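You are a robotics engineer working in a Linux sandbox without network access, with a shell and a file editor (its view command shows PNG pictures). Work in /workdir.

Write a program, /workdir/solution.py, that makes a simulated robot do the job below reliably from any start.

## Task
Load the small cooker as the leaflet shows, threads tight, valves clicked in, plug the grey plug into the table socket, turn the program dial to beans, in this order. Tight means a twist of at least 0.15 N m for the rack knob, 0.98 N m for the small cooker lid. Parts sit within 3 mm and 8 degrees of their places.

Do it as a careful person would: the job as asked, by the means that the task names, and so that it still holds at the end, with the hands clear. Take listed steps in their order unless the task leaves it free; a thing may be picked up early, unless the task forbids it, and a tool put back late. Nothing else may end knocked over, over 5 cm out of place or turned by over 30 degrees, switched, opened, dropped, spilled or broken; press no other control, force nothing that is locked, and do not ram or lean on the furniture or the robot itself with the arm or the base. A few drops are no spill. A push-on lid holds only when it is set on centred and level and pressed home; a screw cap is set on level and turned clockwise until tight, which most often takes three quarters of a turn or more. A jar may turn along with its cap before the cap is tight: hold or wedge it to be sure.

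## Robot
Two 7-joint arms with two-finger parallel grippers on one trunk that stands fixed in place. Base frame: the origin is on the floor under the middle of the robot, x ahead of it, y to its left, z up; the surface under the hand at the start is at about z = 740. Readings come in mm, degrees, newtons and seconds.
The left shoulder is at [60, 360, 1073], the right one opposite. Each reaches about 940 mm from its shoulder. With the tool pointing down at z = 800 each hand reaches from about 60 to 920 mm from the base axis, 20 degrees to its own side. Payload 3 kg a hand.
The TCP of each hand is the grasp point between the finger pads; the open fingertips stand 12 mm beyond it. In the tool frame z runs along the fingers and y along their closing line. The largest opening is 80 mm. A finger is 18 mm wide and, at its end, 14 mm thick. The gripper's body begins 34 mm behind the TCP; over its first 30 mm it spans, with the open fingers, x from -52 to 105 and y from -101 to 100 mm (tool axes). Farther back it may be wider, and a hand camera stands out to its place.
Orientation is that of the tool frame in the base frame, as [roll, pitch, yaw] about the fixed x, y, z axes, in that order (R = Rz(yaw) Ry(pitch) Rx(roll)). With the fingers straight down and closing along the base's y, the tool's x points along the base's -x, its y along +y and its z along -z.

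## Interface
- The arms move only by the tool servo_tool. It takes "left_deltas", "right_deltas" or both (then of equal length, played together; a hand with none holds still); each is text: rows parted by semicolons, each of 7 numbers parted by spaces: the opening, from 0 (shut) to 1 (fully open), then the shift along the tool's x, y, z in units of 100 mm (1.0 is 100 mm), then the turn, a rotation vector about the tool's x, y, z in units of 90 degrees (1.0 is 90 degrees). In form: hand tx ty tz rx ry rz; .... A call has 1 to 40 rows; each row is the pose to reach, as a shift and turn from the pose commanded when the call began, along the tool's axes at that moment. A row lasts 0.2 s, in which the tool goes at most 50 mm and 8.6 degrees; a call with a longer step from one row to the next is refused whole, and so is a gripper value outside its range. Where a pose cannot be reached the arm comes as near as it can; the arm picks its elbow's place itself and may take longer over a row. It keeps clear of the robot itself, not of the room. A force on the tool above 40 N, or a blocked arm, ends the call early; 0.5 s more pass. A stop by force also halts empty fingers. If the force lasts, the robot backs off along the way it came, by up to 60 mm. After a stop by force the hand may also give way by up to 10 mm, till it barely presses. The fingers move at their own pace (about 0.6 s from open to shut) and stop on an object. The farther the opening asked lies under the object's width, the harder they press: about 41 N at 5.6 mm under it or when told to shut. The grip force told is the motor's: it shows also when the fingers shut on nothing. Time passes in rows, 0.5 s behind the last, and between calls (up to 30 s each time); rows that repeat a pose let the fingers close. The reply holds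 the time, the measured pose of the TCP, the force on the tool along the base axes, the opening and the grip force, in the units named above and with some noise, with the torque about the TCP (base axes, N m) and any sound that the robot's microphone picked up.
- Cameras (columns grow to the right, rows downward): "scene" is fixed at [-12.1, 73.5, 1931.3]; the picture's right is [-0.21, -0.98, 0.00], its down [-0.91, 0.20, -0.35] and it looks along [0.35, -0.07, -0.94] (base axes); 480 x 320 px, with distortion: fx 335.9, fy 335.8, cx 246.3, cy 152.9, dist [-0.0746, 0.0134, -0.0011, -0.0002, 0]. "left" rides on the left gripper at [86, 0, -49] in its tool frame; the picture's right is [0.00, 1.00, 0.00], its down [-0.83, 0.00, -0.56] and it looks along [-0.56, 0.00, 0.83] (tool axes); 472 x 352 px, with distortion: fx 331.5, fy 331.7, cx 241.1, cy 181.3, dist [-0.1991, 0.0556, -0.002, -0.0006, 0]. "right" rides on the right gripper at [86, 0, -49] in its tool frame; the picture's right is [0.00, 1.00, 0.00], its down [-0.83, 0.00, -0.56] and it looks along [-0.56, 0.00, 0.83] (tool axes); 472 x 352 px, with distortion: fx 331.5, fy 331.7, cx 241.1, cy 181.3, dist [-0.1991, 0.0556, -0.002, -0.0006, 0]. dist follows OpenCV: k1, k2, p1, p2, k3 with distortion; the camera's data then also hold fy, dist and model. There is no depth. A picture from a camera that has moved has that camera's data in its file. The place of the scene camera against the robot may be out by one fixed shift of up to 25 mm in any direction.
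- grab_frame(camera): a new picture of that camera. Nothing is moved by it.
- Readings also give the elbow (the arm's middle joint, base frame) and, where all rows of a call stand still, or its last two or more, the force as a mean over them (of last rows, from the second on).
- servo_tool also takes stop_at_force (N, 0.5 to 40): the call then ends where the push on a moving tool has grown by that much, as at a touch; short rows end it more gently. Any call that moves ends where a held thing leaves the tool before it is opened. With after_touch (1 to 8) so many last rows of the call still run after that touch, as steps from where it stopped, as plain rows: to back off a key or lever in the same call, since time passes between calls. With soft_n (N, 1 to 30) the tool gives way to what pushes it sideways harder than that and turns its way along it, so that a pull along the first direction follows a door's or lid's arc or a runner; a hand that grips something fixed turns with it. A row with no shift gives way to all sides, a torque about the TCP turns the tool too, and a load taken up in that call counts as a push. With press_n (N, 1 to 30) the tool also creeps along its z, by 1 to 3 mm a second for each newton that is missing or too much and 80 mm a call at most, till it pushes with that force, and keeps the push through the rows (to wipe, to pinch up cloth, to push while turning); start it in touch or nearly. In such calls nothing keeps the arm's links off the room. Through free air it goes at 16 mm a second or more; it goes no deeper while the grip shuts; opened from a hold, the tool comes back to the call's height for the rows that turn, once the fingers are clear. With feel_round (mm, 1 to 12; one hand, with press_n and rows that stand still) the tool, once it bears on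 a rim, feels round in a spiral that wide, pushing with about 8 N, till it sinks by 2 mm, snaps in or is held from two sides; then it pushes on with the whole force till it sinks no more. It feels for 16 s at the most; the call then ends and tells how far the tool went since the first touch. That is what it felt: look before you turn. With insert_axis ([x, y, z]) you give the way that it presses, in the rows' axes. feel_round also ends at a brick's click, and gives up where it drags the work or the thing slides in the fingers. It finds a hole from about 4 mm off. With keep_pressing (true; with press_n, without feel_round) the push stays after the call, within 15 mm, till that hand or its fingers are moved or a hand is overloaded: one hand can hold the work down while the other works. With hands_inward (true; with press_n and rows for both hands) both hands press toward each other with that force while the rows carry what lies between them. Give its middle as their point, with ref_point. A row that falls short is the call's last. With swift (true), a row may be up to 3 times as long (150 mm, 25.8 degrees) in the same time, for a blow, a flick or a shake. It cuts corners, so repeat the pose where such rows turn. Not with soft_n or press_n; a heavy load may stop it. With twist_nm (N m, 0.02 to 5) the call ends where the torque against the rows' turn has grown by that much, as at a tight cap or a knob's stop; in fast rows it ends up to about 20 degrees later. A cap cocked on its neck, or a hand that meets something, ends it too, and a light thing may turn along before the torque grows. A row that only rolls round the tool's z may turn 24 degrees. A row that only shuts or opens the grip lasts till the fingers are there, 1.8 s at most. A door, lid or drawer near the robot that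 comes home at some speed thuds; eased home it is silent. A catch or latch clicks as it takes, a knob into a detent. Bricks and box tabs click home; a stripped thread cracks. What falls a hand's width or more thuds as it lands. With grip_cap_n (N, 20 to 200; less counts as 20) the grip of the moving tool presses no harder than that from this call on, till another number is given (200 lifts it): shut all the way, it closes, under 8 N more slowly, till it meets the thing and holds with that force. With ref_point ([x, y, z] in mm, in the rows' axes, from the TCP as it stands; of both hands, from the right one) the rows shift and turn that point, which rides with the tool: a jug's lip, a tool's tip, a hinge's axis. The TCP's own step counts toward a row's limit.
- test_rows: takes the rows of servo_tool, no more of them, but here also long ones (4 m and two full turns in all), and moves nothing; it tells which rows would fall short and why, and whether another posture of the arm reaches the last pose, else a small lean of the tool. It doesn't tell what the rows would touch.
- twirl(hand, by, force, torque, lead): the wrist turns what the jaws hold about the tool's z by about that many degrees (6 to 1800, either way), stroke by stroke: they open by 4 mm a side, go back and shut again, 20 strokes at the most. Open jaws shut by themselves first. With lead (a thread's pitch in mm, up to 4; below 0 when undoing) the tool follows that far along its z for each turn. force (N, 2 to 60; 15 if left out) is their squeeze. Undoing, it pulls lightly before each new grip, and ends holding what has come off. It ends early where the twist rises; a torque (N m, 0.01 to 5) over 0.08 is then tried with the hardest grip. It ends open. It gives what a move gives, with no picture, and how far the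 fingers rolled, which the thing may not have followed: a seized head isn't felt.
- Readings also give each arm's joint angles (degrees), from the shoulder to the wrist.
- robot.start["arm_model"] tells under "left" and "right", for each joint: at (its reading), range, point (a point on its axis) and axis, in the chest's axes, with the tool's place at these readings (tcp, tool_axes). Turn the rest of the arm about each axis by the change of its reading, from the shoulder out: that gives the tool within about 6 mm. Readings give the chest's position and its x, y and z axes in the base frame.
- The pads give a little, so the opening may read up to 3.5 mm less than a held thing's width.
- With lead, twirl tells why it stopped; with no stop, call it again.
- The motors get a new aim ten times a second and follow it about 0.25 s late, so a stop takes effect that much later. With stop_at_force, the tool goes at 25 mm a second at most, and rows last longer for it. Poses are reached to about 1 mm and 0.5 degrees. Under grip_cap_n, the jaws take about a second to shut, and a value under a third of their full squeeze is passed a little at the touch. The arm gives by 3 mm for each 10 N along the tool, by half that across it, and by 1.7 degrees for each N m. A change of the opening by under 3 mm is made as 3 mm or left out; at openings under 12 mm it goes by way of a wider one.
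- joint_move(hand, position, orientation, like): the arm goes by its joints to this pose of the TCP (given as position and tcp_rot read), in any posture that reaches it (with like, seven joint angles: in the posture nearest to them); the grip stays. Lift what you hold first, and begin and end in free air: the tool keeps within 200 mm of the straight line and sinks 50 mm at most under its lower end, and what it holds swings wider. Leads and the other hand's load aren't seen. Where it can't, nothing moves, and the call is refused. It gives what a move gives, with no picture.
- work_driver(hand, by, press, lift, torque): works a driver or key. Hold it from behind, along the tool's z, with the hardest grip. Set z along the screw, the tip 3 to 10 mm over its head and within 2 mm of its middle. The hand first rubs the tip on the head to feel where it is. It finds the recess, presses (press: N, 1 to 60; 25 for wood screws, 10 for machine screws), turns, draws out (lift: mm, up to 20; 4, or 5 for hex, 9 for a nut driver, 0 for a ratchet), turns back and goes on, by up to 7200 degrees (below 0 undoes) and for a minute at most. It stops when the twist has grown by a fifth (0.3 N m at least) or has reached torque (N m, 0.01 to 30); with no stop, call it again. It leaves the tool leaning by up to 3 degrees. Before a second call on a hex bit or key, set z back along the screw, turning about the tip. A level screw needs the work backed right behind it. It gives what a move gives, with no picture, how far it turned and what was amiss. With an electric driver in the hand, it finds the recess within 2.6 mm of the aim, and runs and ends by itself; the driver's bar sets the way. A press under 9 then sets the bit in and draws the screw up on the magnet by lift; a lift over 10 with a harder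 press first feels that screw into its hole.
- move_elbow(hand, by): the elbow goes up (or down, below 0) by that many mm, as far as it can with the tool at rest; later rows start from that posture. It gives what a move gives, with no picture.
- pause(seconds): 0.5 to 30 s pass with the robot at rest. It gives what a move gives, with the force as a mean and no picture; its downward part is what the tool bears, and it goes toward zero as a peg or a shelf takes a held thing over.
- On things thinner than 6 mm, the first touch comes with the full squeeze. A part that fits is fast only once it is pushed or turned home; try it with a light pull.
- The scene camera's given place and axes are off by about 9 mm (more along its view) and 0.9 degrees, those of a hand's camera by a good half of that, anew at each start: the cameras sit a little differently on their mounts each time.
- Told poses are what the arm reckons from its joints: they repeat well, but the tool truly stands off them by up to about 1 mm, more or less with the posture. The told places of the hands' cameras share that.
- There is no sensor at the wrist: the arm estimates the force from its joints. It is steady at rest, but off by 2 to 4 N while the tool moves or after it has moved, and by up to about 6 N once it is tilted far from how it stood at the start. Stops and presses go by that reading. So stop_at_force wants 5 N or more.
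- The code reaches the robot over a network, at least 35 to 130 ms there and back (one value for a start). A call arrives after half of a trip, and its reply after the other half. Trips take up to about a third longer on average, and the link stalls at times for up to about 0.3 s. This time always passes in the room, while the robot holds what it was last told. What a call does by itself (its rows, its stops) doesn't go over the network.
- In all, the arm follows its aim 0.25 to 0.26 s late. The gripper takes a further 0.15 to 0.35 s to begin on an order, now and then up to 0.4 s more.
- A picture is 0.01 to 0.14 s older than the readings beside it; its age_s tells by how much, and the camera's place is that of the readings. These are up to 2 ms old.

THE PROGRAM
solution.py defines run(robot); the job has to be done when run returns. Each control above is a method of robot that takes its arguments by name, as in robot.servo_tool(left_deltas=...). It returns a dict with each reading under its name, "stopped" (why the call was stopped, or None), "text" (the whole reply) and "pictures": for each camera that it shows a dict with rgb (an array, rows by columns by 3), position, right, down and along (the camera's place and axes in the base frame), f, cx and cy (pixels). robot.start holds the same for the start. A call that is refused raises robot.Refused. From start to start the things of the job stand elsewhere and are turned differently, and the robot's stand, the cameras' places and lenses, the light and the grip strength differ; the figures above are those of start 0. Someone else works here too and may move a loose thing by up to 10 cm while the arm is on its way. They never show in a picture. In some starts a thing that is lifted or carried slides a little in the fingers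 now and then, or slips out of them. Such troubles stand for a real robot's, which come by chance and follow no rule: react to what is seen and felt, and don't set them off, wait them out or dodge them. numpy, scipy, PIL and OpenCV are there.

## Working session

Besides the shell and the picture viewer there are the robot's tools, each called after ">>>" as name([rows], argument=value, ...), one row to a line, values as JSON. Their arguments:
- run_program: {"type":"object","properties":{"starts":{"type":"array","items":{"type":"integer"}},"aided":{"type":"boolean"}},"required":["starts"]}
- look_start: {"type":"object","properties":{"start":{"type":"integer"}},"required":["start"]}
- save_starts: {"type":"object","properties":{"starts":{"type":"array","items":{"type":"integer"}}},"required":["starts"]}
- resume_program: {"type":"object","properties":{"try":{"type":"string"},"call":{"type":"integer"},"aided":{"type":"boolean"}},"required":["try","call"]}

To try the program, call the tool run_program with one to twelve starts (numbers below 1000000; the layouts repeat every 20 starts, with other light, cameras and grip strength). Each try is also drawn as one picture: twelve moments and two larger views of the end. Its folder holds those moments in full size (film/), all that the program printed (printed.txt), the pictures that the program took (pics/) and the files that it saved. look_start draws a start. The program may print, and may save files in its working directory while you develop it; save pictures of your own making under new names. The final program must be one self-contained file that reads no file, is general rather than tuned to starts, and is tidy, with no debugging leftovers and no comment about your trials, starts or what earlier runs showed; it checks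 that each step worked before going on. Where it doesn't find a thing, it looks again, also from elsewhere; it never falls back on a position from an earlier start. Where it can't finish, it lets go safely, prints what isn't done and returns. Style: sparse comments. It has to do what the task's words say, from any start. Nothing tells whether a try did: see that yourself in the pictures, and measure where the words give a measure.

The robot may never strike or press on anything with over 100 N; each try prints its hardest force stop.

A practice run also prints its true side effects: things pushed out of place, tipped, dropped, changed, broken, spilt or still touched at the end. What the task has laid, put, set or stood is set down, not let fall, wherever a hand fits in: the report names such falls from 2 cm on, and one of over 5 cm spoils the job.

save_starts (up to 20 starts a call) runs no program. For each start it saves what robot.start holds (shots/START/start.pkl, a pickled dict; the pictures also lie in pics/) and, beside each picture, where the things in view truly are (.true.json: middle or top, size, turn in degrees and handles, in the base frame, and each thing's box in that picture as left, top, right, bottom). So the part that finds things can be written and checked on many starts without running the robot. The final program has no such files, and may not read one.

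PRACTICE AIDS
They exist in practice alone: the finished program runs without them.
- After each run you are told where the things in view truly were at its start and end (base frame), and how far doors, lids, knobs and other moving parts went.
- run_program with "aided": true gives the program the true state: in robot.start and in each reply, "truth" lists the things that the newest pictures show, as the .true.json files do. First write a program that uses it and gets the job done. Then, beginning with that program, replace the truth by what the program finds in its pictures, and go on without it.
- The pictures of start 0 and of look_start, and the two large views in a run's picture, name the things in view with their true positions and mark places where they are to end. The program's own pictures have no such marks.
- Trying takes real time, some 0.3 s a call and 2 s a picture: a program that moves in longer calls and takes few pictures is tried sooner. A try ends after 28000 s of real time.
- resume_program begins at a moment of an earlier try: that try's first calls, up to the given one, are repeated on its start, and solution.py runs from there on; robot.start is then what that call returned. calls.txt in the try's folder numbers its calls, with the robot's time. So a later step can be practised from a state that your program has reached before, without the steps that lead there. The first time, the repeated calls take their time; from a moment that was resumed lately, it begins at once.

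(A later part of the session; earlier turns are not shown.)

```bash
cd /workdir && cat src/d_plan.py
```

```text
class Grip:
    """A way to hold a part: the tool's pose in the part's frame, the opening before it and the width held."""

    def __init__(self, tool, opening, width, cost=0.0):
        self.tool, self.opening, self.width, self.cost = tool, opening, width, cost


def upright(height, opening, width, pitches=(0,), yaws=(0,)):
    return [Grip(shift(z=height + max(0, abs(pitch) - 35) * .3) @ pointing(yaw, pitch), opening, width, abs(pitch) / 10)
            for yaw in yaws for pitch in pitches]


def lying(length, opening, width):
    """Grips on a part that lies with its x up, leaning so that they also serve once it stands."""
    return [Grip(shift(9.3, 0, length) @ pointing(yaw, pitch), opening, width, cost)
            for yaw, pitch, cost in [(180, 55, 0), (180, 65, 2), (0, -62, 0), (0, -70, 2)]]


def from_above(length, opening, width, yaws, cost=0.0):
    """Grips on a part that lies with its x up and is to stay so."""
    return [Grip(shift(-7, 0, length) @ turn(y=90) @ turn(z=yaw) @ shift(-4 * np.sign(pitch), 0, 14.5 + abs(pitch) / 18)
                 @ pointing(0, pitch), opening, width, cost + abs(pitch) / 15) for yaw in yaws for pitch in (0, 25, 31, -20, -35, -50)]


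def any_way_up(height, radius, opening, width, spin=0):
    """Grips on a part that stands on either end or lies with its x, turned by spin, up; the first two can tip it."""
    ways = [(21 - radius, 23, 0, -57), (21 - radius, 23, 180, 34), (0, height - 5, 0, 0),
            (max(0, 17 - radius), height / 2, 0, -90), (max(0, 17 - radius), height / 2, 180, 90)]
    return [Grip(turn(z=spin) @ end @ shift(x, 0, z) @ pointing(yaw, pitch), opening, width)
            for end in (turn(), shift(z=height) @ turn(x=180)) for x, z, yaw, pitch in ways]


LEANS = (0, 15, -15, 28, -30, -45, -55)
GRIPS = {
    'pot': [Grip(shift(0, 92, 122) @ pointing(yaw), 40, 3.5) for yaw in (0, 180)],
    'rack': upright(105, 50, 11, yaws=range(0, 120, 20)),
    'bean pan': upright(45.5, 55, 25),
    'rice pan': upright(45.5, 55, 25),
    'knob': upright(17, 50, 29),
    'lid': [Grip(LID_HANDLE @ shift(z=3) @ pointing(yaw), 55, 17.5) for yaw in (0, 180)],
    'steam valve': upright(18, 48, 26, LEANS),
    'float valve': lying(22, 32, 12),
    'drip cup': upright(40, 58, 39.5, (0, 20, -20, 30, -30, 40, -40), (90, -90)),
    'spoon': lying(105, 36, 17),
    'plug': [Grip(shift(-16, 0, 18) @ pointing(yaw, pitch), 48, 26, cost)
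             for yaw, pitch, cost in [(180, -35, 0), (0, 25, 3)]],
}
# Grips that only have to move a part across the table.
LOOSE_GRIPS = {
    'rack': upright(103, 50, 11, (0, 25, -25), range(0, 120, 30)),
    'bean pan': upright(45.5, 55, 25, (0, 15, -15, -28)),
    'rice pan': upright(45.5, 55, 25, (0, 15, -15, -28)),
    'knob': upright(17, 50, 29, LEANS),
    'lid': [Grip(LID_HANDLE @ shift(z=3) @ pointing(yaw, pitch), 55, 17.5, abs(pitch) / 10)
            for yaw in (0, 180) for pitch in (0, 20, -20)],
    'steam valve': GRIPS['steam valve'],
    'float valve': from_above(17, 32, 12, (0, 180)) + from_above(12, 42, 22.5, (90, -90), 6)
    + from_above(18, 32, 14, (-15, 15, 165, 195), 4),
    'drip cup': upright(34, 58, 39.5, (0, 25, -25, -45), (90, -90)) + upright(34, 42, 23, (0, 25, -25, -45), (0, 180)),
    'spoon': from_above(92, 36, 17, (0, 180)),
}
TOPPLED_GRIPS = {
    'knob': any_way_up(22, 15.3, 50, 29),
    'steam valve': any_way_up(24, 13.5, 48, 26),
    'drip cup': any_way_up(42, 19.8, 42, 23) + any_way_up(42, 11.7, 58, 39.5, 90),
}
LAID_OUT = {'float valve': headed((0, 90, -90, 180), on_side(6.5, 12)), 'spoon': headed((0, -45, 45), on_side(6.7, 85)),
            'drip cup': headed((0, 90)), 'lid': headed((-54, 36, 126, -144))}
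ROUND = [turn(z=a) for a in range(0, 360, 15)]
SYMMETRY = {'lid': [turn()], 'plug': [turn()], 'drip cup': [turn(), turn(z=180)], 'spoon': [turn(), turn(z=180)],
            'rack': [turn(), turn(z=120), turn(z=240)]}


def spins(name, T):
    """The poses in which the part looks as it does in T; one that lies keeps its x up."""
    return [T] if lies(T) else [T @ S for S in SYMMETRY.get(name, ROUND)]


def aligned(name, T, like):
    """T turned about the part's own axis, as far as the part's symmetry allows, to be nearest to like."""
    if name in SYMMETRY or lies(T):
        return min(spins(name, T), key=lambda other: norm(rotvec_of(inverse(like) @ other)))
    return T @ turn(z=bearing((inverse(T) @ like)[:3, 0]))


def is_large(name):
    return MODELS[name].size > 60


def hover_of(name):
    return 120 if is_large(name) else 70


class Errand:
    """Where a part may go and how it may be held, with the lift and the twist that the hand needs there."""

    def __init__(self, name, goals, grips, lift=50, twist=0):
        self.name, self.goals, self.grips, self.lift, self.twist = name, goals, grips, lift, twist


class Plan:
    """The arm and grip for an errand, with the tool's poses where it takes and leaves the part."""

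    def __init__(self, cost, arm, grip, take, leave):
        self.cost, self.arm, self.grip, self.take, self.leave = cost, arm, grip, take, leave
        self.path = None

    def paths(self, errand):
        height = max(self.take[2, 3] + 70, self.leave[2, 3] + errand.lift)
        lifted, over = (raised(T, height - T[2, 3]) for T in (self.take, self.leave))
        first = stations([backed(self.take, hover_of(errand.name)), self.take, lifted], 70)
        last = stations([over, self.leave, self.leave @ turn(z=errand.twist)])[1:]
        return [first + between(lifted, over, 130, 30, spin) + last for spin in whole_turns(lifted, over)]


def tool_costs(world, arm, name, poses, gap, way):
    """What it costs to bring the tool to each of the poses from way(pose)."""
    cost = np.maximum(0, [-arm.sign * T[1, 3] for T in poses]) / 40
    for points, scale in [(finger_points(gap), 5), (HAND, 5 if is_large(name) else 3)]:
        room = np.minimum(world.room_at(poses, points, [name], floor=15),
                          world.room_at([way(T, 30) for T in poses], points, [name]))
        cost += (np.maximum(0, 14 - room) / scale) ** 2 + 1000 * (room < 1)
    cost += 25 * (room < 5) * (way is backed) + 1000 * (World().room_at(poses, hand_points(gap)) < -1)
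    free = np.flatnonzero(cost < 1000)
    if len(free):
        cost[free] += arm.chain.best_postures(np.array([[way(poses[i], 70), poses[i]] for i in free]), world)[1]
    return cost


def make_plan(world, arms, errand, shunned=()):
    """The cheapest way to run the errand, or None; it keeps away from the grips of plans that went wrong."""
    name, plans = errand.name, []
    for arm, grip in itertools.product(arms, errand.grips):
        takes, leaves = ([T @ grip.tool for T in poses] for poses in (spins(name, world[name]), errand.goals))
        cost = tool_costs(world, arm, name, takes, grip.opening, backed)
        failed = [bad.take for bad in shunned if bad.arm is arm and norm((bad.take - takes[0])[:3, 3]) < 200]
        cost += [sum(8 + 17 * (apart(bad, T) < 45) for bad in failed) for T in takes]
        if cost.min() < 1000:
            cost = cost[:, None] + tool_costs(world, arm, name, leaves, grip.width + 10, raised) + grip.cost
            cost += np.array([[abs(heading_change(A, B)) for B in leaves] for A in takes]) / 90
            for i, j in zip(*np.unravel_index(np.argsort(cost, None)[:4], cost.shape)):
                plans.append(Plan(cost[i, j], arm, grip, takes[i], leaves[j]))
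    plans = sorted((plan for plan in plans if plan.cost < 1000), key=lambda plan: plan.cost)
    rated = []
    for arm in arms:
        options = [(plan, path) for plan in [own for own in plans if own.arm is arm][:10] for path in plan.paths(errand)]
        if options:
            strains = arm.chain.best_postures(padded([path for _, path in options]), world)[1]
            rated += [(plan.cost + strain + len(path) / 8, plan, path) for (plan, path), strain in zip(options, strains)]
    cost, plan, path = min(rated, key=lambda option: option[0], default=(1000, None, None))
    if cost < 1000:
        plan.cost, plan.path = cost, path
        return plan


def free_spots(world, outline, name, rest=None):
    """Poses for the part on open stretches of the table that are easy to reach, the best first."""
    cooker, size = place_of(world['cooker']), MODELS[name].size
    places = table_grid(30).reshape(-1, 3)
    off_cord = (places[:, 0] < cooker[0] - size) | (places[:, 1] > cooker[1] + 200)
    places = places[(inland(outline, places) > size + 30) & off_cord]
    room = world.room(places[:, None] + np.outer((10, 60, 120, 180), UP), [name], floor=1000, far=250) - size
    reach = np.hypot(places[:, 0] - 60, np.abs(places[:, 1]) - 360)
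    merit = np.minimum(room, 110) - norm(places - place_of(world[name])) / 12 - np.abs(reach - 480) / 4 \
        - np.maximum(0, np.abs(places[:, 1]) - 400) / 3
    spots = distinct([(m, shift(*place)) for m, place, r in zip(merit, places, room) if r > 25], 6, 80)
    rests = headed(range(0, 360, 45), rest) if rest is not None else LAID_OUT.get(name, [np.eye(4)])
    return [spot @ T for _, spot in spots for T in rests]


def way_out(world, arm):
    """Rows that lift the load, first sliding it aside if something hangs over it."""
    start, points = arm.pose, arm.points()
    ways = [[start, raised(start, 60)], [start, backed(start, 60)]]
    for distance, heading in itertools.product((10, 20, 35), range(0, 360, 30)):
        aside = shift(*carry(turn(z=heading), vec(distance, 0, 2))) @ start
        ways.append([aside, raised(aside, 60)])
    begun = min(2, world.room_at([start], points, floor=1000)[0] - 2.5)

    def worth(way):
        slide, rise = (world.room_at(between(A, B, 8, 8), points, floor=1000).min() for A, B in zip([start] + way, way))
        return min(rise, 9) - norm(place_of(way[0]) - place_of(start)) / 8 - 100 * (slide < begun)

    first, second = ways[0] if worth(ways[0]) >= 9 else max(ways, key=worth)
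    return between(start, first, 8, 8) + [first] + between(first, second, 15, 8) + [second]
```

```bash
cd /workdir && cat src/c_watch.py
```

```text
MOUNT = shift(86, 0, -49) @ turn(y=-34) @ turn(z=90)


def viewing(eye, yaw, slant):
    """The tool's pose that has the camera at eye, looking slant degrees ahead of straight down."""
    T = pointing(yaw, slant - 34)
    return shift(*(eye - place_of(T @ MOUNT))) @ T


def watching(target, distance, yaw, slant):
    return viewing(target - distance * pointing(yaw, slant)[:3, 2], yaw, slant)


def wide_views(s):
    return [viewing(vec(440, 130 * s, 1270), -40 * s, 5), viewing(vec(400, 130 * s, 1250), 10 * s, 30),
            viewing(vec(400, 460 * s, 1250), -10 * s, 33), viewing(vec(440, 460 * s, 1270), 0, 0)]


def middle_of(name, T):
    return carry(T, MODELS[name].middle)


def tipped(name, T, rotvec):
    """T turned about the part's middle and set back on the table."""
    T = about(shift(*middle_of(name, T)), turn(*rotvec), T)
    return shift(z=TABLE - carry(T, MODELS[name].points)[:, 2].min()) @ T


def look_alikes(name, T):
    """The poses in which the part has the same outline as in T."""
    if name == 'drip cup' and abs(T[2, 1]) < .7:
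        return [tipped(name, T, a * T[:3, 1]) for a in (0, 90, 180, 270)]
    return [T, tipped(name, T, 180 * T[:3, int(abs(T[2, 1]) > .7)])]


def propped(pictures, name, T, world):
    """The best rate and pose for a part near T that may lean on something."""
    poses = [tipped(name, other, vec(x, y, 0)) for other in look_alikes(name, T)
             for x, y in itertools.product((0, -20, 20), repeat=2)]
    poses = [fitted(pictures, name, T, world, (14, 10, 7, 4, 2), TUMBLED, shift(*middle_of(name, T))) for T in poses]
    return max(((agreement(pictures, name, T, world), T) for T in poses), key=lambda pair: pair[0])


def mouth_of(name, T):
    """The frame on the part's open end, with z pointing out of it."""
    return T @ (shift(z=43) if name == 'drip cup' else turn(x=180))


def unevenness(picture, name, mouth):
    """How far the light over that end departs from an even slope, as it does in an opening."""
    grid = np.vstack([ring(radius, 1, 16) for radius in np.linspace(0, 1, 9)])
    points = carry(mouth, grid * vec(*MODELS[name].points[:, :2].max(0) - 4, 0))
    light = np.log(picture.read(picture.image, picture.project(points)[0]).sum(1) + 1)
    return np.ptp(np.percentile(light - grid @ np.linalg.lstsq(grid, light, rcond=None)[0], (2, 98)))


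class Sight:
    """Finds the things with the hands' cameras and keeps the world up to date."""

    def __init__(self, link, arms, world):
        self.link, self.arms, self.world = link, arms, world
        self.cameras = {arm: Camera() for arm in arms}
        self.outline = None

    def look(self, arm):
        shot = self.link.call('grab_frame', camera=arm.side)['pictures'][arm.side]
        return Picture(shot, self.cameras[arm], arm.pose, arm.gap)

    def tour(self, arm, poses):
        """Pictures from those of the poses that the hand gets to."""
        arm.partner.park()
        arm.opening = 80
        return [self.look(arm) for T in poses if arm.travel(T)]

    def arm_for(self, place):
        return self.arms[int(place[1] < 0)]

    def inspect(self, target, distance, count=2, yaws=range(0, 360, 30), slants=(10, 35), arm=None):
        """Pictures of a place from different sides."""
        arm = arm or self.arm_for(target)
        poses = np.array([watching(target, distance, yaw, slant) for yaw in yaws for slant in slants])
        eyes = (poses @ MOUNT)[:, :3, 3]
        costs = arm.chain.best_postures(poses[:, None], self.world)[1] + [arm.off(T) / 60 for T in poses]
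        costs += 1000 * (self.world.room_at(poses, hand_points(80)) < 20)
        costs += [40 * self.world.hides((target + unit(eye - target) * 40)[None], eye)[0] for eye in eyes]
        chosen = distinct([(-cost, T @ MOUNT) for cost, T in zip(costs, poses) if cost < 1000], count, distance / 2)
        return self.tour(arm, [T @ inverse(MOUNT) for _, T in chosen])

    def survey(self):
        """Looks over the table with both hands, works out the cameras' errors on the cooker and finds the things."""
        left, right = self.arms
        pictures = self.tour(left, wide_views(1)) + self.tour(right, wide_views(-1)[::-1])
        cooker = locate(pictures, 'cooker', self.world, table_outline(pictures))[1]
        if cooker is None:
            raise Failed('the cooker was not found')
        self.world['cooker'], place = cooker, place_of(cooker)
        for arm in (right, left):
            pictures += self.tour(arm, [watching(place + vec(-90, 0, 100), 390, 25 * arm.sign, 33),
                                        watching(place + vec(-40, 0, 130), 380, -75 * arm.sign, 30),
                                        watching(place + vec(0, 0, 150), 370, 180, 0)])
        self.place_cooker(calibrate(pictures, self.world.pop('cooker')))
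        if agreement(pictures, 'cooker', self.world['cooker'], self.world) < HABITS['cooker'].sure:
            del self.world['cooker'], self.world['dial']
            raise Failed('the cooker was not found')
        self.outline = table_outline(pictures)
        if not self.find(pictures, 'leaflet', place_of(self.world['cooker'] @ shift(220))):
            raise Failed('the stand behind the cooker was not found')
        found = ['cooker'] + [name for name in list(HABITS)[2:] if self.find(pictures, name)]
        unknowns = [Unknown(name, self.world[name], SETTLED) for name in found]
        adjust([(picture, u) for picture in pictures for u in unknowns], self.world, (3, 2), list(self.cameras.values()))
        self.world.update({u.name: u.pose for u in unknowns})
        self.place_cooker(self.world['cooker'])

    def place_cooker(self, T):
        self.world.update(cooker=T, dial=T @ DIAL)

    def find(self, pictures, name, near=None, fallen=()):
        rate, T = locate(pictures, name, self.world, self.outline, near, 0, fallen)
        if rate > HABITS[name].sure:
            self.world[name] = T
        return rate > HABITS[name].sure

    def refit(self, pictures, name, T, freedom=FLAT):
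        """Corrects the pose of a thing that should be at T or close by; tells whether it is there."""
        sure = HABITS[name].sure
        settled = fitted(pictures, name, T, self.world, (5, 3, 2), np.minimum(freedom, (1.5, 1.5, 1.5, 0, 0, 3)))
        rated = [(agreement(pictures, name, settled, self.world) + .08, settled)]
        for picture in pictures:
            if picture.features(name, T, self.world)[2] > GLIMPSE:
                other = fitted(pictures, name, snapped(picture, name, T, self.world, 10, freedom), self.world, (3, 2), freedom)
                rated.append((agreement(pictures, name, other, self.world), other))
        rate, T = max(rated, key=lambda pair: pair[0])
        if rate > sure:
            self.world[name] = T
        return rate > sure

    def follow_up(self, pictures, name):
        """Finds a thing where it was last seen or, if it has been moved, nearby; forgets it otherwise."""
        T = self.world[name]
        if not self.refit(pictures, name, T) and not self.find(pictures, name, middle_of(name, T)):
            del self.world[name]
        return name in self.world

    def review(self, place, names):
        """Looks at a place anew and follows up those of the things that should be near it."""
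        pictures = self.inspect(vec(*place[:2], TABLE + 20), 400)
        for name in names:
            if name in self.world and norm(place_of(self.world[name]) - place) < 200:
                self.follow_up(pictures, name)
        for name in names:
            if name not in self.world:
                self.find(pictures, name, place)

    def search(self, name, near=None):
        """Looks for a thing round the place near, then all over the table and last behind the cooker."""
        cooker = place_of(self.world['cooker'])
        rounds = [lambda: self.inspect(vec(*near[:2], TABLE + 20), 400)] if near is not None else []
        for arm in sorted(self.arms, key=lambda arm: near is not None and arm is not self.arm_for(near)):
            rounds.append(lambda arm=arm: self.tour(arm, wide_views(arm.sign)))
        for x, y in [(-160, 0), (-150, 250), (-150, -250), (110, 150), (110, -150)]:
            rounds.append(lambda x=x, y=y: self.inspect(cooker + vec(x, y, 20), 380))
        for take_pictures in rounds:
            if self.find(take_pictures(), name, None, FALLEN.get(name, ())) and (name not in SIDES or self.study(name)):
                return
        raise Failed('the %s was not found' % name)

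    def study(self, name):
        """Makes out from close by how a part that may have toppled rests, and where its opening is."""
        place = middle_of(name, self.world.pop(name))
        if not self.find(self.inspect(place, 210, 3, slants=(20, 40)), name, place, FALLEN[name]):
            return False
        unseen, closed = [], []
        for T in sorted(look_alikes(name, self.world[name]), key=lambda T: mouth_of(name, T)[:3, 2] @ vec(1, 0, -2)):
            outward = mouth_of(name, T)[:3, 2]
            views = (bearing(-outward) + vec(0, 30, -30), (42, 52)) if lies(T) else (range(0, 360, 30), (15, 25))
            pictures = self.inspect(place, 180, 1, *views) if outward[2] > -.5 else []
            if not pictures:
                unseen.append(T)
            elif unevenness(pictures[0], name, mouth_of(name, fitted(pictures, name, T, self.world, (3, 2)))) > .15:
                self.world[name] = T
                return True
            else:
                closed.append(T)
        self.world[name] = (unseen + closed)[0]
        return True

    def gauge(self, arm, name):
        """Measures from straight above how the part and the pot stand in the cooker; tells whether the part was seen."""
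        cooker = self.world['cooker']
        pictures = self.inspect(place_of(cooker) + UP * RIM, 290, 1, slants=(0,), arm=arm)
        bias = place_of(fitted(pictures, 'cooker', cooker, self.world, (4, 2), SETTLED)) - place_of(cooker)
        seen = [part for part in {'pot', name} if self.refit(pictures, part, self.world[part])]
        self.world.update({part: shift(*-bias) @ self.world[part] for part in seen})
        return name in seen

    def dial_angle(self, picture):
        """The dial's angle from the upright, clockwise as one faces it."""
        pivot, world = self.world['cooker'] @ DIAL, self.world.without('dial')
        poses = [snapped(picture, 'dial', pivot @ turn(x=a), world, 4, (2, 2, 2, 0, 0, 0)) for a in range(-126, 100, 9)]
        T = max(poses, key=lambda T: agreement([picture], 'dial', T, world, .7))
        T = fitted([picture], 'dial', T, world, (5, 3, 2), (2, 2, 2, 6, 0, 0), put_at(pivot, place_of(T)))
        if agreement([picture], 'dial', T, world) < .4:
            raise Failed('the dial could not be read')
        self.world['dial'] = T
        return rotvec_of(inverse(pivot) @ T)[0]
```

```bash
cd /workdir && cat src/a_geometry.py src/b_arm.py
```

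```text
"""Loads the small cooker as its leaflet shows, plugs it in and sets its dial to beans.

Lengths are in mm and angles in degrees. A pose is a 4 x 4 matrix in the base frame. A part's own frame has
its origin in the middle of its foot and z pointing up when the part stands as it does in the cooker.
"""
import itertools

import cv2
import numpy as np
from scipy.spatial import ConvexHull
from scipy.spatial.transform import Rotation

TABLE = 740.0
CRUISE = TABLE + 160  # no loose thing on the table reaches this high


class Failed(Exception):
    """A step did not work."""


def vec(*values):
    return np.array(values, float)


UP, DOWN = vec(0, 0, 1), vec(0, 0, -1)


def norm(v):
    return np.linalg.norm(v, axis=-1)


def unit(v):
    return v / (norm(v)[..., None] + 1e-12)


def wrap(angle):
    return (angle + 180) % 360 - 180


def bearing(v):
    return np.degrees(np.arctan2(v[..., 1], v[..., 0]))


def shift(x=0.0, y=0.0, z=0.0):
    T = np.eye(4)
    T[:3, 3] = x, y, z
    return T


def turn(x=0.0, y=0.0, z=0.0):
    T = np.eye(4)
    T[:3, :3] = Rotation.from_rotvec([x, y, z], degrees=True).as_matrix()
    return T


def inverse(T):
    return np.linalg.inv(T)


def place_of(T):
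    return T[:3, 3].copy()


def rotvec_of(T):
    return Rotation.from_matrix(T[:3, :3]).as_rotvec(degrees=True)


def lean_of(T):
    return np.degrees(np.arccos(np.clip(T[2, 2], -1, 1)))


def lies(T):
    return 45 < lean_of(T) < 135


def carry(T, points):
    return points @ T[:3, :3].T + T[:3, 3]


def put_at(T, place):
    return shift(*(place - place_of(T))) @ T


def apart(A, B):
    """The distance between two poses, with 2 mm for each degree."""
    return norm(place_of(A) - place_of(B)) + 2 * norm(rotvec_of(inverse(A) @ B))


def about(frame, move, T):
    return frame @ move @ inverse(frame) @ T


def pointing(yaw=0.0, pitch=0.0):
    """Fingers down and the camera on the -x side, the fingers then swung towards +x by pitch, all turned by yaw."""
    return turn(z=yaw) @ turn(y=180 - pitch)


def heading_change(A, B):
    q = Rotation.from_matrix(B[:3, :3] @ A[:3, :3].T).as_quat()
    return wrap(2 * np.degrees(np.arctan2(q[2], q[3])))


def between(A, B, step, angle, spin=0):
    """Poses after A up to B in even steps; spin adds whole turns about the upright."""
    yaw = heading_change(A, B)
    swing = rotvec_of(turn(z=-yaw) @ B @ inverse(A))
    yaw += 360 * spin
    way = place_of(B) - place_of(A)
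    count = int(max(1, np.ceil(norm(way) / step), np.ceil(np.hypot(yaw, norm(swing)) / angle)))
    return [put_at(turn(z=yaw * f) @ turn(*swing * f) @ A, place_of(A) + way * f)
            for f in np.arange(1, count + 1) / count]


def crossing(start, way, half):
    """The fractions of way, between 0 and 1, at which a stretch enters and leaves the span from -half to half."""
    way = np.where(np.abs(way) < 1e-9, 1e-9, way)
    a, b = (-half - start) / way, (half - start) / way
    return np.maximum(np.minimum(a, b), 0), np.minimum(np.maximum(a, b), 1)


class Box:
    def __init__(self, x, y, z, frame=np.eye(4)):
        low, high = np.array([x, y, z], float).T
        self.frame, self.half = frame @ shift(*(low + high) / 2), (high - low) / 2
        self.radius = norm(self.half)

    def distance(self, local):
        d = np.abs(local) - self.half
        return norm(np.maximum(d, 0)) + np.minimum(d.max(-1), 0)

    def skin(self, pitch):
        axes = [np.linspace(-h, h, int(np.ceil(2 * h / pitch)) + 1) for h in self.half]
        grid = np.stack(np.meshgrid(*axes), -1).reshape(-1, 3)
        return carry(self.frame, grid[self.distance(grid) > -1e-6])

    def hides(self, start, way):
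        """Whether the stretches from start along way, in the solid's own frame, pass through it."""
        first, last = crossing(start, way, np.maximum(self.half - 2.5, .1))
        return first.max(-1) < last.min(-1)


class Tube:
    def __init__(self, outer, z, inner=None, frame=np.eye(4)):
        self.frame, self.outer, self.inner = frame @ shift(z=sum(z) / 2), outer, inner
        self.half = (z[1] - z[0]) / 2
        self.radius = np.hypot(outer, self.half)

    def distance(self, local):
        r = np.hypot(local[..., 0], local[..., 1])
        across = r - self.outer if self.inner is None else np.maximum(r - self.outer, self.inner - r)
        along = np.abs(local[..., 2]) - self.half
        return np.hypot(np.maximum(across, 0), np.maximum(along, 0)) + np.minimum(np.maximum(across, along), 0)

    def skin(self, pitch):
        a = np.linspace(0, 2 * np.pi, max(8, int(2 * np.pi * self.outer / pitch)), endpoint=False)
        heights = np.linspace(-self.half, self.half, int(np.ceil(2 * self.half / pitch)) + 1)
        return carry(self.frame, np.vstack([np.c_[self.outer * np.cos(a), self.outer * np.sin(a), 0 * a + z]
                                            for z in heights]))

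    def hides(self, start, way):
        first, last = crossing(start[:, 2], way[:, 2], self.half - 1.5)
        start, way = start[:, :2], way[:, :2]
        closest = np.clip(-(start * way).sum(1) / ((way * way).sum(1) + 1e-9), first, last)
        least, *ends = (norm(start + way * t[:, None]) for t in (closest, first, last))
        return (first < last) & (least < self.outer - 2.5) & (np.maximum(*ends) > (self.inner or -3) + 2.5)


def both(half):
    return -half, half


# Places on the cooker (panel towards -x), on the lid (handle along x) and on the socket (face towards -x).
RIM = 185.0
CUP_HOLDER = turn(z=-62) @ shift(133.9, -.2, 134) @ turn(z=90)
SPOON_HOLDER = turn(z=118) @ shift(134.2, .3, 129.6)
DIAL = shift(-118.5, 0, 87)
FLOAT_SEAT = shift(-40.8, 55.5, 56.5)
STEAM_PIN = shift(35.3, 57, 59.8)
LID_HANDLE = shift(0, -11.8, 81.5)
LEAFLET = shift(-99, 0, 160) @ turn(y=36)

SHAPES = {
    'robot': [Tube(80, (0, 420), None, shift(60, y, TABLE)) for y in both(360)],
    'cooker': [Tube(115, (0, RIM), 93), Tube(100, (0, 60)), Box((-121, -100), both(54), (40, 162)),
               Box((110, 139), both(29), (166, 183), turn(z=65)), Box((110, 139), both(29), (166, 183), turn(z=-115)),
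               Box((-25, 6), both(29), (-45, 0), SPOON_HOLDER), Box(both(24), (-16, 25), (-28, 0), CUP_HOLDER)],
    'dial': [Tube(19, (0, 23), None, turn(y=-90))],
    'leaflet': [Box((-97, 100), both(230), (145, 159)), Box((-88, 100), both(223), (0, 145)),
                Box((100, 200), both(900), (0, 900)),
                Box((0, 90), both(213), (0, 332), LEAFLET)],
    'socket': [Box((0, 10), both(43), (4, 89)), Box((10, 54), both(46), (0, 93))],
    'block': [Box(both(18), both(18), (0, 16))],
    'pot': [Tube(93, (0, 140), 90), Tube(100, (137, 140), 90)],
    'rack': [Tube(71, (0, 17)), Tube(6, (0, 100)), Tube(3, (100, 112))],
    'bean pan': [Tube(82, (0, 42), 79), Tube(82, (0, 26)), Tube(13, (0, 42))],
    'rice pan': [Tube(82, (0, 42), 79), Tube(82, (0, 26)), Tube(13, (0, 42))],
    'knob': [Tube(15, (0, 22))],
    'lid': [Tube(115, (0, 28)), Tube(103, (0, 40)), Tube(88, (0, 47)), Box(both(72), both(11), (-40, 11), LID_HANDLE),
            Tube(11, (-12, 0), None, FLOAT_SEAT), Tube(4, (-15, 0), None, STEAM_PIN)],
    'steam valve': [Tube(13.5, (0, 24))],
    'float valve': [Tube(3.5, (0, 10)), Tube(7, (10, 24))],
    'drip cup': [Box(both(20), both(12), (0, 42))],
    'spoon': [Box(both(2), both(25), (0, 66)), Box(both(7), both(9), (66, 170))],
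    'plug': [Box((-27, 0), both(13.5), (0, 24)), Box((0, 21), both(7), (2, 19)), Box((-42, -27), both(6), (6, 18))],
}

HAND = np.vstack([solid.skin(pitch) for solid, pitch in [
    (Box(both(18), both(93), (-40, -34)), 12), (Box(both(22), both(101), (-70, -43)), 14),
    (Box(both(31), both(101), (-100, -80)), 20), (Box(both(30), both(90), (-145, -107)), 22),
    (Box((72, 104), both(14), (-84, -49)), 14), (Box((30, 88), both(15), (-100, -72)), 20),
    (Box((-52, -27), both(15), (-82, -47)), 13), (Tube(46, (-280, -107)), 25)]])
FINGER = np.vstack([Box(both(9), (0, 14), (-8, 12)).skin(7), Box(both(10), (3, 20), (-18, -12)).skin(9),
                    Box(both(11), (5, 26), (-34, -22)).skin(11)])


def finger_points(gap):
    finger = FINGER + vec(0, gap / 2, 0)
    return np.vstack([finger, finger * vec(1, -1, 1)])


def hand_points(gap):
    return np.vstack([HAND, finger_points(gap)])


def part_points(name):
    return np.vstack([solid.skin(max(6, solid.radius / 6)) for solid in SHAPES[name]])


def hidden(solids, points, eye):
    result, sight = np.zeros(len(points), bool), eye - points
    rays = unit(sight)
    for T, solid in solids:
        frame = T @ solid.frame
        towards = eye - frame[:3, 3]
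        if len(points) and towards @ towards - (rays @ towards).max() ** 2 < solid.radius ** 2:
            result |= solid.hides((points - frame[:3, 3]) @ frame[:3, :3], sight @ frame[:3, :3])
    return result


class World(dict):
    """The poses of the things found so far, by name."""

    def room(self, points, skip=(), floor=0.0, far=60.0):
        """The least distance, up to far, from each set of points to the things and to the table less floor."""
        least = np.minimum(points[..., 2].min(-1) - TABLE + floor, far)
        low, high = points.min(-2), points.max(-2)
        for name, T in self.items():
            for solid in SHAPES[name] if name not in skip else ():
                frame = T @ solid.frame
                middle = frame[:3, 3]
                near = norm(np.clip(middle, low, high) - middle) - solid.radius < least
                if near.any():
                    local = (points[near] - middle) @ frame[:3, :3]
                    least[near] = np.minimum(least[near], solid.distance(local).min(-1))
        return least

    def without(self, *names):
        return World({name: T for name, T in self.items() if name not in names})

    def hides(self, points, eye):
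        """Which of the points cannot be seen from eye for the things in the way."""
        return hidden([(T, solid) for name, T in self.items() for solid in SHAPES[name]], points, eye)

    def room_at(self, poses, points, skip=(), floor=0.0):
        poses = np.array(poses)
        chunks = np.array_split(poses, len(poses) // 200 + 1)
        return np.concatenate([self.room(points @ c[:, :3, :3].transpose(0, 2, 1) + c[:, None, :3, 3], skip, floor)
                               for c in chunks])


class Chain:
    """The kinematics of one arm, for many postures at once."""

    def __init__(self, model, chest, chest_axes):
        axes = np.array(chest_axes, float).T
        self.zero = np.array(model['at'], float)
        self.low, self.high = np.array(model['range'], float).T
        self.points = np.array(model['point']) @ axes.T + chest
        self.axes = unit(np.array(model['axis']) @ axes.T)
        self.cross = np.array([np.cross(np.eye(3), a) for a in self.axes])
        self.tcp = axes @ model['tcp'] + chest
        self.tool = Rotation.from_matrix(axes @ np.array(model['tool_axes']).T).as_matrix()

    def forward(self, q):
        angles = np.radians(q - self.zero)[..., None, None]
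        R, t = np.tile(np.eye(3), (len(q), 1, 1)), np.zeros((len(q), 3))
        points, axes = [], []
        for i, K in enumerate(self.cross):
            points.append(R @ self.points[i] + t)
            axes.append(R @ self.axes[i])
            R = R @ (np.eye(3) + np.sin(angles[:, i]) * K + (1 - np.cos(angles[:, i])) * (K @ K))
            t = points[-1] - R @ self.points[i]
        return R @ self.tcp + t, R @ self.tool, np.stack(points, 1), np.stack(axes, 1)

    def solve(self, goals, q, rounds):
        q = np.maximum(q, self.low + (0, 0, 0, 30, 0, 0, 0))  # start with the elbow bent the right way
        for _ in range(rounds):
            place, R, points, axes = self.forward(q)
            off = Rotation.from_matrix(goals[..., :3, :3] @ R.transpose(0, 2, 1)).as_rotvec()
            error = np.hstack([goals[..., :3, 3] - place, 300 * off])
            miss = norm(error)
            if miss.max() < 1:
                break
            J = np.concatenate([np.cross(axes, place[:, None] - points), 300 * axes], 2).transpose(0, 2, 1)
            error *= np.minimum(1, 150 / (miss + 1e-9))[:, None]
            free = np.ones_like(q)
            for _ in range(2):
                Jf = J * free[:, None]
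                pull = np.linalg.solve(Jf @ Jf.transpose(0, 2, 1) + 300 * np.eye(6), error[..., None])
                step = np.degrees((Jf * pull).sum(1))
                free *= ~((q <= self.low) & (step < 0) | (q >= self.high) & (step > 0))
            q = np.clip(q + step, self.low, self.high)
        return q, miss

    def seeds(self, goals):
        """A few postures to start from for each goal, elbow up."""
        heading = bearing(goals[:, :3, 3] - self.points[0]) * np.sign(self.axes[0, 2])
        middle = (self.low[6] + self.high[6]) / 2
        kinds = [(0, 0, 0, 110, 0, 70, middle + roll) for roll in (-110, 0, 110)]
        kinds += [(-35 * side, 25, 30 * side, 110, -70 * side * flip, 90, middle + roll)
                  for side in (-1, 1) for flip in (-1, 1) for roll in (-80, 80)]
        kinds += [(55 * side, -20, -75 * side, 150, -50 * side, 50, middle + roll) for side in (-1, 1) for roll in (-80, 80)]
        q = np.tile(np.array(kinds, float), (len(goals), 1, 1))
        q[..., 0] += heading[:, None]
        return q

    def strain(self, q, world):
        """How awkward the postures are: near a joint's end, stretched out, or with a link near a thing."""
        margin = np.minimum(q - self.low, self.high - q)
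        _, _, points, axes = self.forward(q)
        elbow, wrist = points[:, 3], points[:, 5]
        links = [wrist + axes[:, 5] * s for s in (-60, 0, 60)] + [wrist + (elbow - wrist) * f for f in (.3, .6, 1)]
        room = world.room(np.stack(links, 1), far=130) - 70
        return (((20 / (margin + .5)) ** 2).clip(0, 200).sum(1) + 1000 * (margin[:, 3] < 3)
                + (np.maximum(0, 65 - margin[:, [0, 2]]) ** 2).sum(1) / 200 + (np.maximum(0, 50 - q[:, 3]) / 8) ** 2
                + (np.maximum(0, 40 - room) / 10) ** 3 + np.maximum(0, 1200 - elbow[:, 2]) / 100)

    def track(self, q, paths, world):
        """The worst strain met when each posture follows its own row of poses."""
        worst = np.zeros(len(q))
        for i in range(paths.shape[-3]):
            q, miss = self.solve(paths[..., i, :, :], q, 7)
            worst = np.maximum(worst, self.strain(q, world) + 1000 * (miss > 3))
        return worst

    def best_postures(self, paths, world, hints=None):
        """For each row of poses, the best posture to begin it in and the strain of following it."""
        seeds = self.seeds(paths[:, 0])
        if hints is not None:
            seeds = np.hstack([seeds, hints[:, None]])
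        paths = np.repeat(paths, seeds.shape[1], 0)
        q, miss = self.solve(paths[:, 0], seeds.reshape(-1, 7), 22)
        strain, found = np.full(len(q), 1e4), miss < 3
        if found.any():
            strain[found] = self.track(q[found], paths[found], world)
        strain = strain.reshape(seeds.shape[:2])
        return q.reshape(seeds.shape)[np.arange(len(seeds)), strain.argmin(1)], strain.min(1)


def stations(poses, step=130, angle=30):
    return [poses[0]] + [T for A, B in zip(poses, poses[1:]) for T in between(A, B, step, angle)]


def padded(paths):
    longest = max(map(len, paths))
    return np.array([path + path[-1:] * (longest - len(path)) for path in paths])


def whole_turns(A, B):
    """The whole turns about the upright that a wrist might add on its way from A to B."""
    return [spin for spin in (0, -1, 1) if abs(heading_change(A, B) + 360 * spin) < 310]


def upright_at(place, T):
    """The tool's pose at place that points straight down and keeps the heading of T."""
    return shift(*place) @ pointing(bearing(T[:3, 1]) - 90)


def raised(T, height):
    return shift(z=height) @ T


def backed(T, distance):
    return T @ shift(z=-distance)


def clicked(reply):
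    heard = [line for line in reply['text'].split('\n') if line.startswith('heard')]
    return any(word in line for line in heard for word in ('snap', 'click'))


class Link:
    """The robot and its latest readings."""

    def __init__(self, robot):
        self.robot, self.readings, self.clicks = robot, dict(robot.start), 0

    def call(self, control, **arguments):
        try:
            reply = getattr(self.robot, control)(**arguments)
        except self.robot.Refused as refusal:
            raise Failed('%s was refused: %s' % (control, refusal))
        self.readings.update(reply)
        self.clicks += clicked(reply)
        return reply


class Arm:
    def __init__(self, link, side, world):
        self.link, self.side, self.world = link, side, world
        self.sign = 1 if side == 'left' else -1
        start = link.readings
        self.chain = Chain(start['arm_model'][side], vec(*start['chest position']), start['chest axes'])
        self.opening = 80
        self.partner = self.load = self.in_hand = self.width = self.trail = None

    def reading(self, name):
        return np.array(self.link.readings['%s_%s' % (self.side, name)], float)

    @property
    def pose(self):
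        T = shift(*self.reading('position'))
        T[:3, :3] = Rotation.from_euler('xyz', self.reading('tcp_rot'), degrees=True).as_matrix()
        return T

    @property
    def gap(self):
        return float(self.reading('finger_gap'))

    @property
    def load_pose(self):
        return self.pose @ self.in_hand

    @property
    def holding(self):
        return self.load is not None and self.opening == 0 and self.gap > 1.5

    def grip_changed(self):
        """The lid's handle pries the fingers apart as it is twisted; no other load should."""
        change = self.gap - (self.width or self.gap)
        return change < -2 or change > 3 and self.load != 'lid'

    def rows(self, poses, unwrap=False):
        """With unwrap, turns go on past 180 degrees instead of changing sign."""
        rows, last = [], np.zeros(3)
        for T in inverse(self.pose) @ np.array(poses):
            turned = rotvec_of(T)
            last = min([turned, turned - 360 * unit(turned) * unwrap], key=lambda other: norm(other - last))
            rows.append([np.clip(self.opening / 80, 0, 1), *place_of(T) / 100, *last / 90])
        return {self.side + '_deltas': ';'.join(' '.join('%.5f' % v for v in row) for row in rows)}

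    def play(self, poses, **options):
        while True:
            rows, poses = poses[:40], poses[40:]
            reply = self.link.call('servo_tool', **self.rows(rows), **options)
            if self.load and self.opening == 0 and ('left the tool' in reply['text'] or self.grip_changed()):
                self.width = self.gap
                raise Failed('the %s slipped in the hand' % self.load)
            if reply['stopped'] or not poses or self.off(rows[-1]) > 20:
                return reply
            poses = between(self.pose, poses[0], 45, 8) + poses[1:]

    def line(self, goal, step=30, angle=7, **options):
        return self.play(between(self.pose, goal, step, angle) + [goal], **options)

    def off(self, goal):
        return apart(self.pose, goal)

    def go(self, goal, step=30):
        reply = self.line(goal, step)
        if not reply['stopped'] and self.off(goal) > 2:
            reply = self.line(goal, step)
        if reply['stopped'] or self.off(goal) > 5:
            raise Failed('the %s hand did not get there (%s)' % (self.side, reply['stopped'] or 'out of reach'))

    def touch(self, way, force=7):
        """Moves by way, the last of it slowly, till it meets something; tells whether it did."""
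        start, goal = self.pose, shift(*way) @ self.pose
        near = shift(*unit(way) * max(0, norm(way) - 15)) @ start
        return bool(self.play(between(start, near, 5, 5) + between(near, goal, 2, 5), stop_at_force=force)['stopped'])

    def jaws(self, opening, **options):
        self.opening = opening
        return self.play([self.pose] * 3, **options)

    def feel(self, way, force, width):
        """Feels round for the opening ahead and presses into it."""
        self.play([self.pose] * 5, press_n=force, feel_round=width, insert_axis=(way @ self.pose[:3, :3]).tolist())

    def press(self, way, force, rows=8):
        self.play([self.pose] * rows, press_n=force, insert_axis=(way @ self.pose[:3, :3]).tolist())

    def short_of(self, goal, way):
        return (place_of(goal) - place_of(self.pose)) @ way

    def points(self):
        points = hand_points(max(self.gap, self.opening))
        return np.vstack([points, carry(self.in_hand, part_points(self.load))]) if self.load else points

    def routes(self, goal):
        """The ways to goal that keep clear of the things, lowest first: up, across and down."""
        ends, points = (self.pose, goal), self.points()
        rooms = np.minimum(self.world.room_at(ends, points, floor=15), 12) - 3
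        lowest = min(T[2, 3] for T in ends)
        if norm((ends[0] - goal)[:2, 3]) > 150:
            lowest = max(lowest, *(CRUISE + T[2, 3] - carry(T, points)[:, 2].min() for T in ends))
        for height, spin in itertools.product(np.arange(lowest, max(lowest + 1, 1300), 40), whole_turns(*ends)):
            A, B = (raised(T, max(0, height - T[2, 3])) for T in ends)
            rows = between(ends[0], A, 45, 8) + between(A, B, 45, 8, spin) + between(B, goal, 45, 8)
            fine = np.array(stations([ends[0]] + rows, 23, 8))
            needed = [room + np.maximum(0, norm((fine - T)[:, :2, 3]) - 10) / 3 for room, T in zip(rooms, ends)]
            if (self.world.room_at(fine, points, floor=15) >= np.minimum(np.min(needed, 0), 25)).all():
                yield rows

    def reaches(self, poses):
        """Whether the robot reckons that the arm can follow the poses from its present posture."""
        poses = [poses[i] for i in np.unique(np.linspace(0, len(poses) - 1, 40).round().astype(int))]
        try:
            return 'fall short' not in self.link.call('test_rows', **self.rows(poses, True))['text']
        except Failed:
            return False

    def follow(self, goal, onward, limit=1000):
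        """Takes the easiest route to goal that leaves the arm able to go on; tells whether there was one."""
        routes = list(itertools.islice(self.routes(goal), 6))
        if not routes:
            return False
        paths = padded([rows[1::2] + onward for rows in routes])
        strain = self.chain.track(np.tile(self.reading('joint angles'), (len(paths), 1)), paths, self.world)
        for i in np.argsort(strain + [.1 * len(rows) for rows in routes])[:4]:
            if strain[i] < limit and self.reaches(routes[i] + onward):
                reply = self.play(routes[i] + [goal])
                if reply['stopped']:
                    raise Failed('the %s hand was stopped on its way (%s)' % (self.side, reply['stopped']))
                if 2 < self.off(goal) < 20:
                    self.line(goal)
                return self.off(goal) < 5
        return False

    def travel(self, goal, then=()):
        """Goes to goal through free air, in a posture that can go on to the poses then; tells whether it could."""
        onward = stations([goal, *then])
        best = 1000 if self.load else self.chain.best_postures(np.array([onward]), self.world)[1][0]
        for _ in range(3):
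            if self.follow(goal, onward, min(best + 12, 1000)):
                return True
            if not self.ease():
                break
        if self.load not in ('pot', 'bean pan', 'rice pan') and self.rise():
            for high in self.high_poses(goal):
                if self.refold(stations([high, raised(goal, high[2, 3] - goal[2, 3]), goal]), onward) \
                        and self.follow(goal, onward):
                    return True
        return self.follow(goal, onward, 2000)

    def strains(self, ends):
        """The strain after a short, straight move to each of the poses; it is high where a thing is in the way."""
        start, points = self.pose, self.points()
        needed = min(self.world.room_at([start], points, floor=15)[0], 12) - 3
        rooms = np.array([self.world.room_at(between(start, T, 18, 8), points, floor=15).min() for T in ends])
        q, miss = self.chain.solve(np.array(ends), np.tile(self.reading('joint angles'), (len(ends), 1)), 12)
        return self.chain.strain(q, self.world) + 1000 * (miss > 3) + 10 * np.maximum(0, needed - rooms)

    def ease(self):
        """Makes a short move that takes the arm out of an awkward posture; tells whether there was such a move."""
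        start = self.pose
        righted = between(start, upright_at(place_of(start), start), 45, 25)[0]
        ends = [shift(*unit(vec(*way)) * 60) @ T for T in (start, righted)
                for way in itertools.product((0, -1, 1), (0, -1, 1), (0, 1))]
        strains = self.strains(ends)
        for i in np.argsort(strains)[:5]:
            if strains[i] < strains[0] - 3 and self.reaches(between(start, ends[i], 18, 8)):
                return not self.line(ends[i], 18)['stopped']
        return False

    def high_poses(self, T):
        x, y, z = place_of(T)
        inward = vec(500, y / 2 + 120 * self.sign, 1190)
        return [put_at(T, vec(np.clip(x, 380, 520), y, max(z, 1190))), put_at(T, inward), upright_at(inward, T)]

    def rise(self):
        return self.pose[2, 3] > 1185 and self.pose[0, 3] < 530 \
            or any(self.follow(high, [high], 2000) for high in self.high_poses(self.pose))

    def refold(self, path, onward):
        """Goes by the joints to the start of the path, in the posture that suits it and the way onward best."""
        last = self.chain.best_postures(np.array([onward]), self.world)[0]
        for T in path[::-1]:
            last = self.chain.solve(T, last, 8)[0]
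        like, strain = self.chain.best_postures(np.array([path + onward[1:]]), self.world, last)
        if strain[0] >= 1000:
            return False
        try:
            reply = self.link.call(
                'joint_move', hand=self.side, position=place_of(path[0]).tolist(), like=like[0].tolist(),
                orientation=Rotation.from_matrix(path[0][:3, :3]).as_euler('xyz', degrees=True).tolist())
        except Failed:
            return False
        if reply['stopped']:
            raise Failed('the %s hand was stopped on its way (%s)' % (self.side, reply['stopped']))
        return True

    def bring(self, goal, then=()):
        if not self.travel(goal, then):
            raise Failed('the %s hand found no way there' % self.side)

    def park(self):
        if self.pose[1, 3] * self.sign < 540 or self.pose[2, 3] < 1100:
            self.bring(shift(400, 600 * self.sign, 1150) @ pointing(35 * self.sign))
```

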